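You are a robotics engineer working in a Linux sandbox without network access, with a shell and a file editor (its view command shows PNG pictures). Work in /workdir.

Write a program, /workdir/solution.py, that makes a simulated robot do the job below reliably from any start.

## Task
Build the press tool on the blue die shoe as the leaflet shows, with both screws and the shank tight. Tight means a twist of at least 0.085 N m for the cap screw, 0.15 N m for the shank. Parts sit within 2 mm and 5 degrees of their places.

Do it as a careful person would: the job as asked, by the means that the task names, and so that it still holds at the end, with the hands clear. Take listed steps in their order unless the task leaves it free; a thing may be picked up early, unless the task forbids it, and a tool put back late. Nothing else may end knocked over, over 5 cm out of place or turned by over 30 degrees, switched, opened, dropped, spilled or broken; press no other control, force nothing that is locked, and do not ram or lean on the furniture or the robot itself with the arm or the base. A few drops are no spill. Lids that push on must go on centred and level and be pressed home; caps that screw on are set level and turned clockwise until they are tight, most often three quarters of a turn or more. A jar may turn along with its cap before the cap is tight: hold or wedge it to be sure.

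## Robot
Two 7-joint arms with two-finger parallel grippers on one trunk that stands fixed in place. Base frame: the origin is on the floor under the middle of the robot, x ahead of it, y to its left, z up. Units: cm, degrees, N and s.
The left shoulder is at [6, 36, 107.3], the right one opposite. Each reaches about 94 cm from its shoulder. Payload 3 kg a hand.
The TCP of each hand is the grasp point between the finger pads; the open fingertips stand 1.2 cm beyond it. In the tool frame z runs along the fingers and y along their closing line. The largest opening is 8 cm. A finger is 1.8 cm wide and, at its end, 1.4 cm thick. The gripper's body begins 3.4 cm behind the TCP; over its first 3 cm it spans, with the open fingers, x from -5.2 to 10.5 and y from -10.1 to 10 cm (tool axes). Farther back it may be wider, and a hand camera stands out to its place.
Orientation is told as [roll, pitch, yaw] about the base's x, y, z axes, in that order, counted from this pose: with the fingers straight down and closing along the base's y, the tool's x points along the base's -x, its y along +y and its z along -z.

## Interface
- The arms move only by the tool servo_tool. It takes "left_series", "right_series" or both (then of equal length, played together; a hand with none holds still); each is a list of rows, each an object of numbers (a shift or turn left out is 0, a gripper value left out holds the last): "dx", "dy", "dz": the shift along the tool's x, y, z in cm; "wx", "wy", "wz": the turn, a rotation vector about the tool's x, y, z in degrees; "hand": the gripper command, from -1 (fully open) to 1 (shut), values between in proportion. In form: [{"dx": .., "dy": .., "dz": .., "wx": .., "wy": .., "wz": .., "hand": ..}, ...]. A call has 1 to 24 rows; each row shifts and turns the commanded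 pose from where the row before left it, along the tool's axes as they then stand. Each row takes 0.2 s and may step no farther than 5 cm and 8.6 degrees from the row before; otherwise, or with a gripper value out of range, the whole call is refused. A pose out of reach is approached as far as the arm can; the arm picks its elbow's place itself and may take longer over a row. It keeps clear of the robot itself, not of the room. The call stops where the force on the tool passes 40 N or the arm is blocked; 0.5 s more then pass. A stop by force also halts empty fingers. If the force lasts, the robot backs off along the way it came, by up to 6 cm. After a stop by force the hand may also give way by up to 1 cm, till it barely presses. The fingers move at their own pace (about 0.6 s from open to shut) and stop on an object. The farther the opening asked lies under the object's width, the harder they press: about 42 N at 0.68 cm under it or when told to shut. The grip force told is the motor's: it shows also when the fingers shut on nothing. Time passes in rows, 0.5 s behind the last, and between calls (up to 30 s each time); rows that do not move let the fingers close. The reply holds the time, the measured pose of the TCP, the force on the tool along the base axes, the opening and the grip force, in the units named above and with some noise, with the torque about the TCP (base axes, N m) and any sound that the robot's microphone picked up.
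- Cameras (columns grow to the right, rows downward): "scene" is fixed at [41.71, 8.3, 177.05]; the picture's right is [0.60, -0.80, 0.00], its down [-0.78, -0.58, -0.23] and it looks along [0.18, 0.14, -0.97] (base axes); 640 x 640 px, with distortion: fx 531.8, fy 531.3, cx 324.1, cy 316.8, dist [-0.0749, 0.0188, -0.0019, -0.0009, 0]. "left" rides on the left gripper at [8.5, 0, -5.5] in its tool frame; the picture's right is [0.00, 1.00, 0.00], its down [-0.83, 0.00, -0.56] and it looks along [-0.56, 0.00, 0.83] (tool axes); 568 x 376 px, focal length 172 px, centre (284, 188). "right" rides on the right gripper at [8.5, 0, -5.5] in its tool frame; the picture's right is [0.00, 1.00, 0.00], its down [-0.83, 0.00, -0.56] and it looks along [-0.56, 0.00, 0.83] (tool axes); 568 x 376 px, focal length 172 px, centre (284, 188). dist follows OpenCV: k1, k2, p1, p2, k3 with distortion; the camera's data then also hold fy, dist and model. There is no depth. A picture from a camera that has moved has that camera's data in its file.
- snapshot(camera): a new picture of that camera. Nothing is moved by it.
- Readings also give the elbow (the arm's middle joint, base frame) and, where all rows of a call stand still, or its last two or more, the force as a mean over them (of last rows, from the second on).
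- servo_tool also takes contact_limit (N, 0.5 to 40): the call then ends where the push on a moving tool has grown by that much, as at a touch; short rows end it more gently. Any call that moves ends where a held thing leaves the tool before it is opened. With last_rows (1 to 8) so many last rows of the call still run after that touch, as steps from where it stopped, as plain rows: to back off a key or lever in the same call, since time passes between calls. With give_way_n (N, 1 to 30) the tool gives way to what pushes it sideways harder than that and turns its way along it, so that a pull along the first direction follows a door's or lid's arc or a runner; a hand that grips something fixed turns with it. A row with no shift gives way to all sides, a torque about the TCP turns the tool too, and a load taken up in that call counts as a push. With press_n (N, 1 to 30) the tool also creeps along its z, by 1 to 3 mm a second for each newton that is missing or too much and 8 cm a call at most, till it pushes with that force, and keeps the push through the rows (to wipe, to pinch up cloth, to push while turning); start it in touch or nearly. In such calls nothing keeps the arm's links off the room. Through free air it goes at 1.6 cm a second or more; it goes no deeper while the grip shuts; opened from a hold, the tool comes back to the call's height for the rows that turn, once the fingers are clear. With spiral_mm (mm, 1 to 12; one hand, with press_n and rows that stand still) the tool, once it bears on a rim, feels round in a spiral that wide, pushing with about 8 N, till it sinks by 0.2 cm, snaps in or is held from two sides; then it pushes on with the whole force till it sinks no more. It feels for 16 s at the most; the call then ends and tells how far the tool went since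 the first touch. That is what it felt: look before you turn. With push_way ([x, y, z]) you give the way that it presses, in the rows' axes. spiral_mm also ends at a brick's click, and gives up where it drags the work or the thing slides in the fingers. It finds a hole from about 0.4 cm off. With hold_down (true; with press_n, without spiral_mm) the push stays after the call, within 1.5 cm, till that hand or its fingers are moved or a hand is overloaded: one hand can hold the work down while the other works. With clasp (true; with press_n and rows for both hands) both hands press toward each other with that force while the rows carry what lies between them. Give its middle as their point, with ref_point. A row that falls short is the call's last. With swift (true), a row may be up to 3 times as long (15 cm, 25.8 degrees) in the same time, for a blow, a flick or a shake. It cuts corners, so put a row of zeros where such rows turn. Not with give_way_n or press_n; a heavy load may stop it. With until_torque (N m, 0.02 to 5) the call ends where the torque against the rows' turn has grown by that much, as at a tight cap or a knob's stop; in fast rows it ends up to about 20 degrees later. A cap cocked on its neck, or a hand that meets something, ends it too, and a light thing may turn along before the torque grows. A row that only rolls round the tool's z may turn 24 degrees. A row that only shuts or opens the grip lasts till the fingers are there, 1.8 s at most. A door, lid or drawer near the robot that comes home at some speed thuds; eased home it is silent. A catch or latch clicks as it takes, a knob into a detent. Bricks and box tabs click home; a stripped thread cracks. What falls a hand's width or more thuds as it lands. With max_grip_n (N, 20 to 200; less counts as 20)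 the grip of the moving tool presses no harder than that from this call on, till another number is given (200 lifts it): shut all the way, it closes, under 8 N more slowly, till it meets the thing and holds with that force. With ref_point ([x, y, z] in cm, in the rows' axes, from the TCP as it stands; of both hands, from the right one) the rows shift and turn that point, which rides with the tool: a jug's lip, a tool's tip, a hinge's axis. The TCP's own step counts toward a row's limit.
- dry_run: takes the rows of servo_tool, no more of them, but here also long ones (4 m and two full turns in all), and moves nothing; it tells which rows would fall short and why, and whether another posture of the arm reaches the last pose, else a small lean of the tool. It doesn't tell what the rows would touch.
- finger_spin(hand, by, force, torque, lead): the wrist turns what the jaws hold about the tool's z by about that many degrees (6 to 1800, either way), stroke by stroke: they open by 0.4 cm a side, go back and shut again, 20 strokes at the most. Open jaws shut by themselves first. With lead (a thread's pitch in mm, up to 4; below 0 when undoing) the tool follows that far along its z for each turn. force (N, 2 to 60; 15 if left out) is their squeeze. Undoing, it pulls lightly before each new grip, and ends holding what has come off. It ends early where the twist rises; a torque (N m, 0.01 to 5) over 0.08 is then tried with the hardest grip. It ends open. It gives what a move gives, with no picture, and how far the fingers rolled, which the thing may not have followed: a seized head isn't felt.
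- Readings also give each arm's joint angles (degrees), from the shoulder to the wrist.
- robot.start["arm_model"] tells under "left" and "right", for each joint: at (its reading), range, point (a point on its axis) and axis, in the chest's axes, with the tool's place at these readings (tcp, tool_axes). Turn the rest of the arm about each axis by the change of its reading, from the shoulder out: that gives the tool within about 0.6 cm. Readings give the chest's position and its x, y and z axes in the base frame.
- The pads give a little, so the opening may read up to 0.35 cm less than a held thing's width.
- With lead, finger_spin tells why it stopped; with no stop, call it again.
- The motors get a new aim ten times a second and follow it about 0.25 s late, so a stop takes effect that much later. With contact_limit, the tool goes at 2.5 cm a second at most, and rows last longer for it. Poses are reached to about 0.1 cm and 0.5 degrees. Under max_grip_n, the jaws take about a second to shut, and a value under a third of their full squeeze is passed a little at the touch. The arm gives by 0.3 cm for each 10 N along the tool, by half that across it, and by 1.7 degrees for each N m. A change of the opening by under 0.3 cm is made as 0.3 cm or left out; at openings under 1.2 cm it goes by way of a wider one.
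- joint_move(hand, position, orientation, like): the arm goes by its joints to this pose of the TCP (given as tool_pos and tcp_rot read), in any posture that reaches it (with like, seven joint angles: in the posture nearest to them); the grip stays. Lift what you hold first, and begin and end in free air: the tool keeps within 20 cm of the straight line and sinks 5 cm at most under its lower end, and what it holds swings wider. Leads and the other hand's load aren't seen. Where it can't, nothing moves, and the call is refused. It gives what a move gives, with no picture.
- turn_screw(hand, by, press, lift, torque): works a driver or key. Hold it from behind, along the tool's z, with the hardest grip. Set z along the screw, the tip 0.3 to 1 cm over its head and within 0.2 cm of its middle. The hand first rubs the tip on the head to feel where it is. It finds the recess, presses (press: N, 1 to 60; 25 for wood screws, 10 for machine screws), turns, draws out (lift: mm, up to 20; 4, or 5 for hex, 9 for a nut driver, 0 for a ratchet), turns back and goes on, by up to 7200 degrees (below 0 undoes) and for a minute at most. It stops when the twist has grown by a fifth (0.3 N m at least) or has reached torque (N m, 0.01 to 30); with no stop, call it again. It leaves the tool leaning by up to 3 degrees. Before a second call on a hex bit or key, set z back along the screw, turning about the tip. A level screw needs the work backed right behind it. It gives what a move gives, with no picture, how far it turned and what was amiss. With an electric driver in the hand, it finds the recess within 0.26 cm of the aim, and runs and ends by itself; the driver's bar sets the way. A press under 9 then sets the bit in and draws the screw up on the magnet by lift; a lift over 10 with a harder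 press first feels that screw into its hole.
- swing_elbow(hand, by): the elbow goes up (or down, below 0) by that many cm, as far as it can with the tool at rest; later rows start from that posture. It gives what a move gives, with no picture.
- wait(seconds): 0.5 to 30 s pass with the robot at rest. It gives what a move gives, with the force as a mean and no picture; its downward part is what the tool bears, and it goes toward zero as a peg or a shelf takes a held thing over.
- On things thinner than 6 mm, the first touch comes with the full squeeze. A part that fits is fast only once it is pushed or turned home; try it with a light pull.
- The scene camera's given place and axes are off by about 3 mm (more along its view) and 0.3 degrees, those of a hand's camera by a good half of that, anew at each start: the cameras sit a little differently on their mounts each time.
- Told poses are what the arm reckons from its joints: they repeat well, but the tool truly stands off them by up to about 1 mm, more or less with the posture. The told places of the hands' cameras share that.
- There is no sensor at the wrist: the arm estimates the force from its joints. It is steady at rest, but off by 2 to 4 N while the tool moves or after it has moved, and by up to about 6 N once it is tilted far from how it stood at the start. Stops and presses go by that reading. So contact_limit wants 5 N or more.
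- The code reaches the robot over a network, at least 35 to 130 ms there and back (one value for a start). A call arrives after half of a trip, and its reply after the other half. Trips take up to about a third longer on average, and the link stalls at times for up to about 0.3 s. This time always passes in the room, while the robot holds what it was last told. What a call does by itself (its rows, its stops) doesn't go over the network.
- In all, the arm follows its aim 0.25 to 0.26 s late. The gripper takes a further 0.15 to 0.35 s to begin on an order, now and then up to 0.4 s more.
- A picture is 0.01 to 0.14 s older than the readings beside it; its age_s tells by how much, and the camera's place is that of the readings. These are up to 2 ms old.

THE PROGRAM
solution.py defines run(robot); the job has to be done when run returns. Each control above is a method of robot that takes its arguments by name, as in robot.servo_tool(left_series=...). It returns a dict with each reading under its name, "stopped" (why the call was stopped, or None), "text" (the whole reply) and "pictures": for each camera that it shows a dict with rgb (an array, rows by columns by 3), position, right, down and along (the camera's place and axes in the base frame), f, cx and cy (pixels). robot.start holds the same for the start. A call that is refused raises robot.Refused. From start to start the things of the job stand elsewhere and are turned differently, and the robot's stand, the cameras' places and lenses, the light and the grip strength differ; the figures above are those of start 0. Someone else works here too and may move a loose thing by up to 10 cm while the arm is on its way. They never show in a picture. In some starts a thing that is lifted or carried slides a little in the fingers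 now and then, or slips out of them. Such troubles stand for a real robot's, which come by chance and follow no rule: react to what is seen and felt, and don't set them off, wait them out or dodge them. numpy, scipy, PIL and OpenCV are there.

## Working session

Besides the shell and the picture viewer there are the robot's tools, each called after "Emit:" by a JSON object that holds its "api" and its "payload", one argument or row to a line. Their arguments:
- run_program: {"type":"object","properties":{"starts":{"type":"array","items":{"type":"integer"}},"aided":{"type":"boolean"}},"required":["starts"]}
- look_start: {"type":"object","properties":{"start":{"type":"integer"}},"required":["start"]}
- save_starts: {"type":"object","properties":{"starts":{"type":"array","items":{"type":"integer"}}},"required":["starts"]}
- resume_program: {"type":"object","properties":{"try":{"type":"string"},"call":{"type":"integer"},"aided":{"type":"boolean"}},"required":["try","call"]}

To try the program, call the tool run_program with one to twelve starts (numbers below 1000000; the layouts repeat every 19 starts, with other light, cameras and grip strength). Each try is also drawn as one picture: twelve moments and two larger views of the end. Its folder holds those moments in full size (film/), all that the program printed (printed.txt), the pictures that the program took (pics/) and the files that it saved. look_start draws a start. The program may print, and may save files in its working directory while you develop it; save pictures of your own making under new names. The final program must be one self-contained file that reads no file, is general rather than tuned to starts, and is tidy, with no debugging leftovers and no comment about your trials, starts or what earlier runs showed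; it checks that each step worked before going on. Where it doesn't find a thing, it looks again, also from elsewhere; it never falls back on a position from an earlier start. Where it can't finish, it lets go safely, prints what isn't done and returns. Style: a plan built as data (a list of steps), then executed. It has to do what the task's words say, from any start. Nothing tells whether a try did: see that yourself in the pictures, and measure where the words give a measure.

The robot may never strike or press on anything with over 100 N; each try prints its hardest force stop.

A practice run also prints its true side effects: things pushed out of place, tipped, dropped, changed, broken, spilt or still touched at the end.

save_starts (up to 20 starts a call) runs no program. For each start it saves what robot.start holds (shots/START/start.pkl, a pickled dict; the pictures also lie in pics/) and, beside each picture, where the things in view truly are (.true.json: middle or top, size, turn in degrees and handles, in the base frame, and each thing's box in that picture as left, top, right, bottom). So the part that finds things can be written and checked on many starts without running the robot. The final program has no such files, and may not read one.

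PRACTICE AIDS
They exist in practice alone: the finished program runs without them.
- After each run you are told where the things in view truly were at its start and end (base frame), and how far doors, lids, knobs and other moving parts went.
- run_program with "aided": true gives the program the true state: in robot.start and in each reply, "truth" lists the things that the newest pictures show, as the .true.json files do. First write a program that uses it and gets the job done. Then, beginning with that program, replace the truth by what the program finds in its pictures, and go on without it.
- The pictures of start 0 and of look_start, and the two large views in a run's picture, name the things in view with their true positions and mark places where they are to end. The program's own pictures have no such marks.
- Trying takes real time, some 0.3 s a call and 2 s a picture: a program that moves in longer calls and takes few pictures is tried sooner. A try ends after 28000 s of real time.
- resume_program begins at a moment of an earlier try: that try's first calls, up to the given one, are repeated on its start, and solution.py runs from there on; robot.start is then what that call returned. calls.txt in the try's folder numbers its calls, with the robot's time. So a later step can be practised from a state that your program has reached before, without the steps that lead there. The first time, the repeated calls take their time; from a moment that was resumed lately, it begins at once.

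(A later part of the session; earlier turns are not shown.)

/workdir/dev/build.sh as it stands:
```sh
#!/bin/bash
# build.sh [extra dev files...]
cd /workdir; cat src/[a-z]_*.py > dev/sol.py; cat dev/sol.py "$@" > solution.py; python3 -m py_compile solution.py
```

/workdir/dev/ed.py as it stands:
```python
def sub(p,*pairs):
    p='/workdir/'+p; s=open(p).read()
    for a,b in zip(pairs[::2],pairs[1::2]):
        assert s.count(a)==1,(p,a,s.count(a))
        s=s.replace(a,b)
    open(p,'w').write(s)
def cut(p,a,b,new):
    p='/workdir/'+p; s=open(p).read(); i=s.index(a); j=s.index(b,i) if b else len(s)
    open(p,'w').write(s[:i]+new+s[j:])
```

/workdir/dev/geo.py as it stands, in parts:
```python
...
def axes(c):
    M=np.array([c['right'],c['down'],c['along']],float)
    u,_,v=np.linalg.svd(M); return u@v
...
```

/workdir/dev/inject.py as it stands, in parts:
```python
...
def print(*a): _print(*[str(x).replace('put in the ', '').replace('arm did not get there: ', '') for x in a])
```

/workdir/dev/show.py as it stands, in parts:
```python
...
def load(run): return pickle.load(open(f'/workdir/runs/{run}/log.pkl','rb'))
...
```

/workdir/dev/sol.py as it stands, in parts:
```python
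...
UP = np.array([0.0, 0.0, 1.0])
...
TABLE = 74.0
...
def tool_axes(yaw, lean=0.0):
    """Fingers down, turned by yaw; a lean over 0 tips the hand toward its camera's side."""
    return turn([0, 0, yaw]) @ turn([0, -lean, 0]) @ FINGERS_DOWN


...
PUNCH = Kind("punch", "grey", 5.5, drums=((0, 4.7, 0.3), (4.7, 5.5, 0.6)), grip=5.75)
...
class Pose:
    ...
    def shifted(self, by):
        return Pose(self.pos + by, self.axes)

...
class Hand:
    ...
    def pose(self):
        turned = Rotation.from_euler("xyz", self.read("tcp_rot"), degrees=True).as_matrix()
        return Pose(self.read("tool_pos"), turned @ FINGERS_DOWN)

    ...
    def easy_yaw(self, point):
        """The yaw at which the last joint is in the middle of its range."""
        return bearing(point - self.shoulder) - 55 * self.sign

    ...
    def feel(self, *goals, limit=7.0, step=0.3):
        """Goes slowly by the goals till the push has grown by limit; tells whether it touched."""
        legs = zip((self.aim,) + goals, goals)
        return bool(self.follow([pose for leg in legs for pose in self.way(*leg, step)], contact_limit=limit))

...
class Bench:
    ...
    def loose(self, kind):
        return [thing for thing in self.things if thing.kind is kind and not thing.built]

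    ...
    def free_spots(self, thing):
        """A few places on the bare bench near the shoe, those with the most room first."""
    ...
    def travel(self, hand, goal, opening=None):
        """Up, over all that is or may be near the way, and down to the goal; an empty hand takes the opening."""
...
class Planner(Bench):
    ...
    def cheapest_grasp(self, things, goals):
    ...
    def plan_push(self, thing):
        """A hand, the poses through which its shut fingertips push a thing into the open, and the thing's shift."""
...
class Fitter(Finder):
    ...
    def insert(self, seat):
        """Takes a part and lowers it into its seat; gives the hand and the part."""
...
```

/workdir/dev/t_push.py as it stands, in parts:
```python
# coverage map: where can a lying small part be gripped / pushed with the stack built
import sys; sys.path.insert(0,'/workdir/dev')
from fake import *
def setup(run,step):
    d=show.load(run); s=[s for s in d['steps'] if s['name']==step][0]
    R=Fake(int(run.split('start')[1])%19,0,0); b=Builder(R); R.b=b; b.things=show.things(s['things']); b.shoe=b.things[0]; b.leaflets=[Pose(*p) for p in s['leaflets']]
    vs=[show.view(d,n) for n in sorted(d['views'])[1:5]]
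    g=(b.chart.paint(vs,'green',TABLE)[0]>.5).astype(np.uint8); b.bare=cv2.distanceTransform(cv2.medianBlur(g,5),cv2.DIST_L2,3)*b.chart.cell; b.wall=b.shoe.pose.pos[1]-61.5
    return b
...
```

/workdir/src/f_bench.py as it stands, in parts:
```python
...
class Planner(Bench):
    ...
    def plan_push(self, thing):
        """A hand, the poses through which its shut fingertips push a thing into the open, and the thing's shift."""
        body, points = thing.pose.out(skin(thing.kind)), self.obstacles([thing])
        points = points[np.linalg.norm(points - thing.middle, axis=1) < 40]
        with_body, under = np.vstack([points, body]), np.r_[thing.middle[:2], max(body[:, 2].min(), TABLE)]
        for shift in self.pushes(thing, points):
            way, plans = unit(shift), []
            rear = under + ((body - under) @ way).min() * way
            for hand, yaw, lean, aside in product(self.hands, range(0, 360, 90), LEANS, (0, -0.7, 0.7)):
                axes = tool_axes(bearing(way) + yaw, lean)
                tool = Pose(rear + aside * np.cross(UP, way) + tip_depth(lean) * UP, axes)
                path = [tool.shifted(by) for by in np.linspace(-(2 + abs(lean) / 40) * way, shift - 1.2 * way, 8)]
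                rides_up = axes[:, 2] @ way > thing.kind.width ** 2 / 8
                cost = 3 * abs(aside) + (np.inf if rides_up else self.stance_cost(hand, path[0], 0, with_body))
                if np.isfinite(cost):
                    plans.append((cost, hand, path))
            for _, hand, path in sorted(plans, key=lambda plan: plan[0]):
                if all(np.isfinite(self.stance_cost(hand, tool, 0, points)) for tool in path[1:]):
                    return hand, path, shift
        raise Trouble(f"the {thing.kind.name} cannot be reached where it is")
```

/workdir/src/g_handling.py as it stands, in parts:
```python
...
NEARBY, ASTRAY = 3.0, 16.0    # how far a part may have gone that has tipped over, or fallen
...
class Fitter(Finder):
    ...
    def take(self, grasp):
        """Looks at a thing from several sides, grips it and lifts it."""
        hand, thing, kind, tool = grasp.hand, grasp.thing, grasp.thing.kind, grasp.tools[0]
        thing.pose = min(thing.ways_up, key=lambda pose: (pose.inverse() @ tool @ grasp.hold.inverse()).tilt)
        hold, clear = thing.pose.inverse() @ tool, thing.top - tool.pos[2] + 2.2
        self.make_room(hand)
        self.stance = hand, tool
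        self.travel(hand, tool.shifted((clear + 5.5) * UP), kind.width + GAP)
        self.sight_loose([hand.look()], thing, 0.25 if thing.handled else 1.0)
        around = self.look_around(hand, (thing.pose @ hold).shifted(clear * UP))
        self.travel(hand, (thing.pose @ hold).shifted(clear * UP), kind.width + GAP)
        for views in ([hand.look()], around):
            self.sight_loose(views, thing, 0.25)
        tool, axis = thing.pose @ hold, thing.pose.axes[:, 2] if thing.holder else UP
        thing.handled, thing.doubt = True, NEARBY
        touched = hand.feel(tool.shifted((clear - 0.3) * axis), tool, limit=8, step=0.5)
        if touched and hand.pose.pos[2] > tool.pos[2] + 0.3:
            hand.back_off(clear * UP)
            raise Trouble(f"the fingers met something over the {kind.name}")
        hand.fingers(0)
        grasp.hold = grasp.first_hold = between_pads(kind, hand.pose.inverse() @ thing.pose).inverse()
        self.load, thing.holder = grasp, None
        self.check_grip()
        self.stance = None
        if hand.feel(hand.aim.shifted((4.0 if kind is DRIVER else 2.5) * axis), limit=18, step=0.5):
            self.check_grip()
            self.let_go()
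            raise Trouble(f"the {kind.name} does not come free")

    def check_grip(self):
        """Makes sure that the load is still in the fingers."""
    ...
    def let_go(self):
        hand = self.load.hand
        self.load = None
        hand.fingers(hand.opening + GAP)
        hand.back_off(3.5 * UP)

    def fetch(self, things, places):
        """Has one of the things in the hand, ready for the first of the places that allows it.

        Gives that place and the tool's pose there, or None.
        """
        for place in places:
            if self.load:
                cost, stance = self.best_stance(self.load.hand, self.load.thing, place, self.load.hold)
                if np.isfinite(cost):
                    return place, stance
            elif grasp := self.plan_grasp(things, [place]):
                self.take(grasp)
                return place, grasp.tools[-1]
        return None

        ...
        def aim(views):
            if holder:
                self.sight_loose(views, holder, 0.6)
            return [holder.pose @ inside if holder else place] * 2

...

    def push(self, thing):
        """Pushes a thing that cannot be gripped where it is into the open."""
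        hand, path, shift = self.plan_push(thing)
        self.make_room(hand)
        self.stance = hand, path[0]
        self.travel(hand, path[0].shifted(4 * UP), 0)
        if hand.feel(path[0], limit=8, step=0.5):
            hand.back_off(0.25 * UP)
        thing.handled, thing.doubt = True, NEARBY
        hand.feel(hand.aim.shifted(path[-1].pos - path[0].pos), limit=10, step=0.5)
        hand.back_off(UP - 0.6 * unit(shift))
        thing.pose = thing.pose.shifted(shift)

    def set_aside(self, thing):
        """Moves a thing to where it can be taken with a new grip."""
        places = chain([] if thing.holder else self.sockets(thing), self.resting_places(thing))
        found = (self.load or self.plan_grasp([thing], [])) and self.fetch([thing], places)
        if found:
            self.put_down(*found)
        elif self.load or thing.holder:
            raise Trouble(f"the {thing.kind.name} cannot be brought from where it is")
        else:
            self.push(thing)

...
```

```bash
cd /workdir && python3 - <<'E'
import sys; sys.path.insert(0,'/workdir/dev')
from ed import *
sub('src/f_bench.py','''                rides_up = axes[:, 2] @ way > thing.kind.width ** 2 / 8
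''','''                rides_up = 1.8 * axes[:, 2] @ way > min((radius for *_, radius in thing.kind.drums), default=0.5)
''')
E
dev/build.sh dev/wrap.py; cat dev/t_push.py; cat dev/fake.py
```

```text
# coverage map: where can a lying small part be gripped / pushed with the stack built
import sys; sys.path.insert(0,'/workdir/dev')
from fake import *
def setup(run,step):
    d=show.load(run); s=[s for s in d['steps'] if s['name']==step][0]
    R=Fake(int(run.split('start')[1])%19,0,0); b=Builder(R); R.b=b; b.things=show.things(s['things']); b.shoe=b.things[0]; b.leaflets=[Pose(*p) for p in s['leaflets']]
    vs=[show.view(d,n) for n in sorted(d['views'])[1:5]]
    g=(b.chart.paint(vs,'green',TABLE)[0]>.5).astype(np.uint8); b.bare=cv2.distanceTransform(cv2.medianBlur(g,5),cv2.DIST_L2,3)*b.chart.cell; b.wall=b.shoe.pose.pos[1]-61.5
    return b
if __name__=='__main__':
  for run,step,k,xy,yaw in (('026_start30','put in the right punch',PUNCH,(71.3,.7),85),('026_start37','put in the right punch',PUNCH,(77.7,-7.7),60),('026_start29','put in the right cap screw',SCREW,(76.3,-14.2),70),('026_start35','put in the left punch',PUNCH,(68.9,13.8),0)):
    b=setup(run,step); t=b.loose(k)[0]; t.pose=resting(k,np.r_[xy,TABLE],yaw,lying_tilt(k)); pts=b.obstacles([t]); pts=pts[np.linalg.norm(pts-t.middle,axis=1)<35]
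    print(run,k.name)
    for dx in (0,.7,1.2):
      F=[]
      for h,y,lean,side in product(b.hands,range(0,360,15),LEANS,(0,-12,12,-24,24)):
        tool=Pose(np.r_[xy,TABLE+tip_depth(lean)+abs(side)*.025]+[dx,0,0],tool_axes(y,lean)@turn([side,0,0])); c=b.stance_cost(h,tool,0,pts)
        if np.isfinite(c): F.append((round(c),h.side[0],y,lean,side))
      print('  ',dx,len(F),sorted(F)[:4],[f for f in sorted(F) if f[4]==0][:4])
# fake.py layouts|all drop_probability [seed] [v] : kinematic stand-in to exercise the control flow and the planner
import os; os.environ['OMP_NUM_THREADS']=os.environ['OPENBLAS_NUM_THREADS']='1'
import sys,glob,pickle,time,traceback; sys.path.insert(0,'/workdir/dev')
import show, sol
from sol import *
from multiprocessing import Pool
np.set_printoptions(precision=1, suppress=True, linewidth=200); cv2.setNumThreads(1)
class Refused(Exception): pass
class Fake:
    Refused=Refused
    def __init__(s,lay,p,seed):
        s.start=pickle.load(open(f'/workdir/shots/{lay}/start.pkl','rb')); s.rng=np.random.default_rng([seed,lay]); s.p=p
        s.pose={h:Hand(s,h).pose for h in ('left','right')}; s.w={'left':8.,'right':8.}; s.held={'left':None,'right':None}; s.n=0; s.tz=0; s.true={}; s.log=[]; s.near=9
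    def reply(s,stopped=None):
        r=dict(stopped=stopped,text='')
        for h,p in s.pose.items():
            r[h+'_tool_pos']=p.pos; r[h+'_tcp_rot']=Rotation.from_matrix(p.axes@FINGERS_DOWN).as_euler('xyz',degrees=True); r[h+'_grip_width']=s.w[h]; r[h+'_ft_torque']=[0,0,s.tz]; r[h+'_contact_force']=[0,0,0]; r[h+'_joint angles']=s.rng.normal(0,20,7)+[25,0,0,0,0,0,0]
        return r
    def servo_tool(s,contact_limit=None,**k):
        (name,rows),=k.items(); h=name[:-7]; s.n+=1; b=s.b; assert 1<=len(rows)<=24
        who=[f.name for f in traceback.extract_stack()]; s.tz=.4*('wind' in who)
        drop=s.rng.integers(len(rows)) if s.held[h] and 'travel' in who and s.rng.random()<s.p/2 else -1
        for i,r in enumerate(rows):
            d=np.array([r[c] for c in ('dx','dy','dz')]); w=np.array([r[c] for c in ('wx','wy','wz')])
            assert np.linalg.norm(d)<=5 and (np.linalg.norm(w)<=8.6 or (abs(w[2])<=24 and not d.any() and not w[:2].any())),r
            s.pose[h]=s.pose[h]@Pose(d,turn(w))
            if 'hand' in r:
                want=4*(1-r['hand'])
                if want>0: s.held[h]=None; s.w[h]=want
                elif 'push' in who: s.w[h]=0
                elif not s.held[h]:
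                    t=min((t for t in b.things if t.kind.grip),key=lambda t:np.linalg.norm(np.vstack([t.pose.out(core(t.kind)),t.middle])-s.pose[h].pos,axis=1).min())
                    if s.w[h]>0: s.held[h]=t; s.w[h]=t.kind.width-.1
            if i==drop:
                t=s.held[h]; s.held[h]=None; s.w[h]=0; s.fall(t,s.pose[h].pos); return s.reply('the held thing left the tool')
        return s.reply()
    def fall(s,t,at):
        k=t.kind; others=[o for o in s.b.things if o is not t]
        for _ in range(999):
            spot=np.r_[at[:2]+s.rng.normal(0,4+_/20,2),TABLE]
            p=resting(k,spot,s.rng.uniform(0,360),0 if k.box or (k.stands and s.rng.random()<.4) else lying_tilt(k)); P=p.out(skin(k))+.05*UP
            if not any(o.contains(P).any() or Thing(k,p).contains(o.pose.out(skin(o.kind))).any() for o in others): break
        s.true[k]=p; s.log.append('  DROP %s at %s tilt %.0f'%(k.name,spot,p.tilt))
    def joint_move(s,hand,position,orientation,like): return s.reply()
    def wait(s,seconds): return s.reply()
    def dry_run(s,**k): assert all(1<=len(r)<=24 for r in k.values()),k; return dict(text='ok')
    def snapshot(s,camera): return dict(pictures={camera:s.start['pictures'][camera]})
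def job(a):
    lay,p,seed=a; R=Fake(lay,p,seed); t0=time.time()
    d=show.load([r for r in sorted(glob.glob('/workdir/runs/0[12][089]_start%d'%lay)) if os.path.exists(r+'/log.pkl')][-1].split('/')[-1])
    vs=[show.view(d,n) for n in sorted(d['views'])[1:6]]
    def overview(b,aside=0): O['overview'](b,aside); return vs[:4],vs[4]
    def init(b,r): O['init'](b,r); R.b=b
    def refine_(views,kind,pose,*a,**k): r=O['refine'](views,kind,pose,*a,**k) if (views[0] in vs or 'v' in sys.argv) else 0; return r if views[0] in vs else (pose,.8)
    def locate_(views,kind,near,spread,others,guesses=()):
        if 'v' in sys.argv: O['locate'](views,kind,near,spread,others,guesses)
        p=R.true[kind]; return [(.9 if np.abs(Thing(kind,p).middle-near)[:2].max()<spread else .3,p)]
    def put(b,place,stance):
        k=b.load.thing.kind; R.log.append('  put %s %s tilt %.0f'%(k.name,place.pos,place.tilt)); R.true[k]=resting(k,np.r_[place.pos[:2],TABLE],0) if 5<place.tilt<30 else place; O['put'](b,place,stance)
    def push(b,t):
        O['push'](b,t); R.true[t.kind]=t.pose; h,tool=b.stance; R.log.append('  push %s to %s %s lean %.0f'%(t.kind.name,t.middle,h.side,180-tool.tilt))
    Fitter.push=push
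    def take(b,g):
        if g.thing.handled or g.cost>8: R.log.append('  take %s %s cost %.1f lean %s'%(g.thing.kind.name,g.hand.side,g.cost,[int(np.degrees(np.arcsin(-t.axes[2,0]))) for t in g.tools]))
        O['take'](b,g)
    Bench.overview=overview; Bench.__init__=init; Hand.calibrate=lambda h,v,shoe:shoe; sol.refine=refine_; sol.locate=locate_; Fitter.put_down=put; Fitter.take=take
    sol.find_slide=lambda v,k,h,d,kn:('v' in sys.argv and O['slide'](v,k,h,d,kn) and O['slide'](v,k,h,d,True),h)[1]; sol.search=lambda v,k,p,*a,**kw:O['search'](v,k,p,*a,**kw) if v[0] in vs else ('v' in sys.argv and O['search'](v,k,p,*a,**kw),p)[1]
    sol.print=lambda *a:R.log.append(' '.join(a)[:110]) if 'left the tool' not in a[0] else 0
    try: sol.run(R)
    except Exception: R.log.append(traceback.format_exc()[-600:])
    ok=R.log[-1].startswith('The press'); L=R.log[:-1] if ok else R.log
    if ok and 'q' in sys.argv: L=[]
    if not ok and 'q' in sys.argv: L=L[max([i for i,l in enumerate(L) if 'DROP' in l]+[0]):]
    return '\n'.join(['layout %d %s drops %d pushes %d calls %d %.0fs'%(lay,'ok' if ok else 'FAIL',sum('DROP' in l for l in R.log),sum(' push ' in l for l in R.log),R.n,time.time()-t0)]+list(dict.fromkeys(L)))
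O=dict(push=Fitter.push,overview=Bench.overview,init=Bench.__init__,refine=refine,seated=Finder.sight_seated,locate=locate,put=Fitter.put_down,take=Fitter.take,slide=find_slide,search=search)
if __name__=='__main__':
    lays=range(19) if sys.argv[1]=='all' else map(int,sys.argv[1].split(',')); seed=int(sys.argv[3]) if sys.argv[3:] else 0
    for r in Pool(2).imap(job,[(l,float(sys.argv[2]),seed) for l in lays]): print(r,flush=True)
```

```bash
cd /workdir && timeout 570 python3 dev/fake.py all 0.1 2 q > /tmp/f4.txt; cut -c1-130 /tmp/f4.txt
```

```text
layout 0 ok drops 1 pushes 1 calls 549 14s
layout 1 ok drops 1 pushes 0 calls 515 9s
layout 2 ok drops 2 pushes 1 calls 580 17s
layout 3 ok drops 0 pushes 0 calls 496 8s
layout 4 ok drops 5 pushes 0 calls 672 24s
layout 5 ok drops 3 pushes 0 calls 577 11s
layout 6 ok drops 6 pushes 1 calls 653 13s
layout 7 ok drops 3 pushes 2 calls 575 21s
layout 8 ok drops 4 pushes 1 calls 620 17s
layout 9 ok drops 7 pushes 2 calls 804 32s
layout 10 ok drops 2 pushes 0 calls 573 11s
layout 11 ok drops 1 pushes 1 calls 528 19s
layout 12 ok drops 0 pushes 0 calls 516 9s
layout 13 ok drops 3 pushes 1 calls 618 15s
layout 14 ok drops 0 pushes 0 calls 540 10s
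layout 15 ok drops 5 pushes 1 calls 644 22s
layout 16 ok drops 1 pushes 1 calls 523 9s
layout 17 ok drops 3 pushes 1 calls 591 13s
layout 18 FAIL drops 2 pushes 0 calls 269 100s
  DROP punch at [77.6 -8.1 74. ] tilt 86
put in the right punch: the punch cannot be reached where it is
Not done: put in the right punch; put in the clamp bridge; put in the left cap screw; put in the right cap scr
```

```bash
cd /workdir && grep -c lay_down src/g_handling.py; python3 - <<'E'
import sys; sys.path.insert(0,'/workdir/dev')
from ed import *
sub('src/g_handling.py','''        hand, path, shift = self.plan_push(thing)
''','''        thing.handled, thing.doubt = True, NEARBY
        hand, path, shift = self.plan_push(thing)
''','''        thing.handled, thing.doubt = True, NEARBY
        hand.feel(hand.aim.shifted(path[-1].pos''','''        hand.feel(hand.aim.shifted(path[-1].pos''',
'''    def push(self, thing):
''','''    def lay_down(self):
        """Lowers the load, however it is held, till it touches the bare bench, and lets go."""
        hand, thing = self.load.hand, self.load.thing
        for spot in self.free_spots(thing)[:1]:
            self.travel(hand, Pose(spot + 14 * UP, tool_axes(hand.easy_yaw(spot))))
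        hand.feel(hand.aim.shifted((TABLE + 1.3 - hand.aim.pos[2]) * UP))
        self.check_grip()
        self.let_go()

    def push(self, thing):
''','''        elif self.load or thing.holder:
            raise''','''        elif self.load:
            self.lay_down()
        elif thing.holder:
            raise''')
sub('src/h_screws.py','''        if self.load:
            self.set_aside(self.load.thing)
        for hand in self.hands:
''','''        """Sets down what is still held and parks both hands."""
        if self.load:
            with suppress(Trouble):
                self.set_aside(self.load.thing)
        if self.load:
            self.lay_down()
        for hand in self.hands:
''')
E
dev/build.sh dev/wrap.py dev/inject.py; python3 dev/fake.py 0,14 0.1 0 v q | tail -4; cat > /tmp/t.py <<'E'
import sys; sys.path.insert(0,'/workdir/dev')
from t_push import *
b=setup('026_start30','put in the right punch'); t=b.loose(PUNCH)[0]
g=b.cheapest_grasp([t],[]); b.load=g; b.robot.w[g.hand.side]=1.1; b.lay_down(); print(t.pose.pos,g.hand.pose.pos,b.load)
E
python3 /tmp/t.py; for r in runs/028_*; do echo $r $(grep -E 'twist<idle' $r/log.txt | tail -8 | sed -E 's/.*Tz ([-0-9.]+).*/\1/' | awk '{s+=$1}END{printf "idle %.2f", s/NR}') $(awk '/STEP tighten the shank/{f=1} f&&/twist<wind/' $r/log.txt | sed -E 's/.*Tz ([-0-9.]+) w [0-9.]+ ([0-9.]+).*/\1 \2/' | awk '{s+=$1;g=$2}END{printf "n %d mean %.2f grip %.0f", NR, s/NR, g}'); done
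```

```text
0
layout 0 ok drops 0 pushes 0 calls 497 21s
layout 14 ok drops 1 pushes 0 calls 589 42s
[55.8 19.  69.5] [55.8 19.  78.8] None
runs/028_start100 idle 0.02 n 8 mean 0.27 grip 24
runs/028_start101 idle -0.06 n 8 mean 0.41 grip 45
runs/028_start102 idle -0.17 n 8 mean 0.21 grip 40
runs/028_start103 idle -0.10 n 8 mean 0.28 grip 37
runs/028_start104 idle 0.11 n 8 mean 0.46 grip 45
runs/028_start105 idle -0.07 n 8 mean 0.28 grip 42
runs/028_start106 idle 0.07 n 8 mean 0.30 grip 23
runs/028_start107 idle 0.14 n 8 mean 0.36 grip 24
runs/028_start108 idle -0.01 n 13 mean 0.14 grip 22
runs/028_start109 idle -0.03awk: cmd. line:1: fatal: division by zero attempted
```

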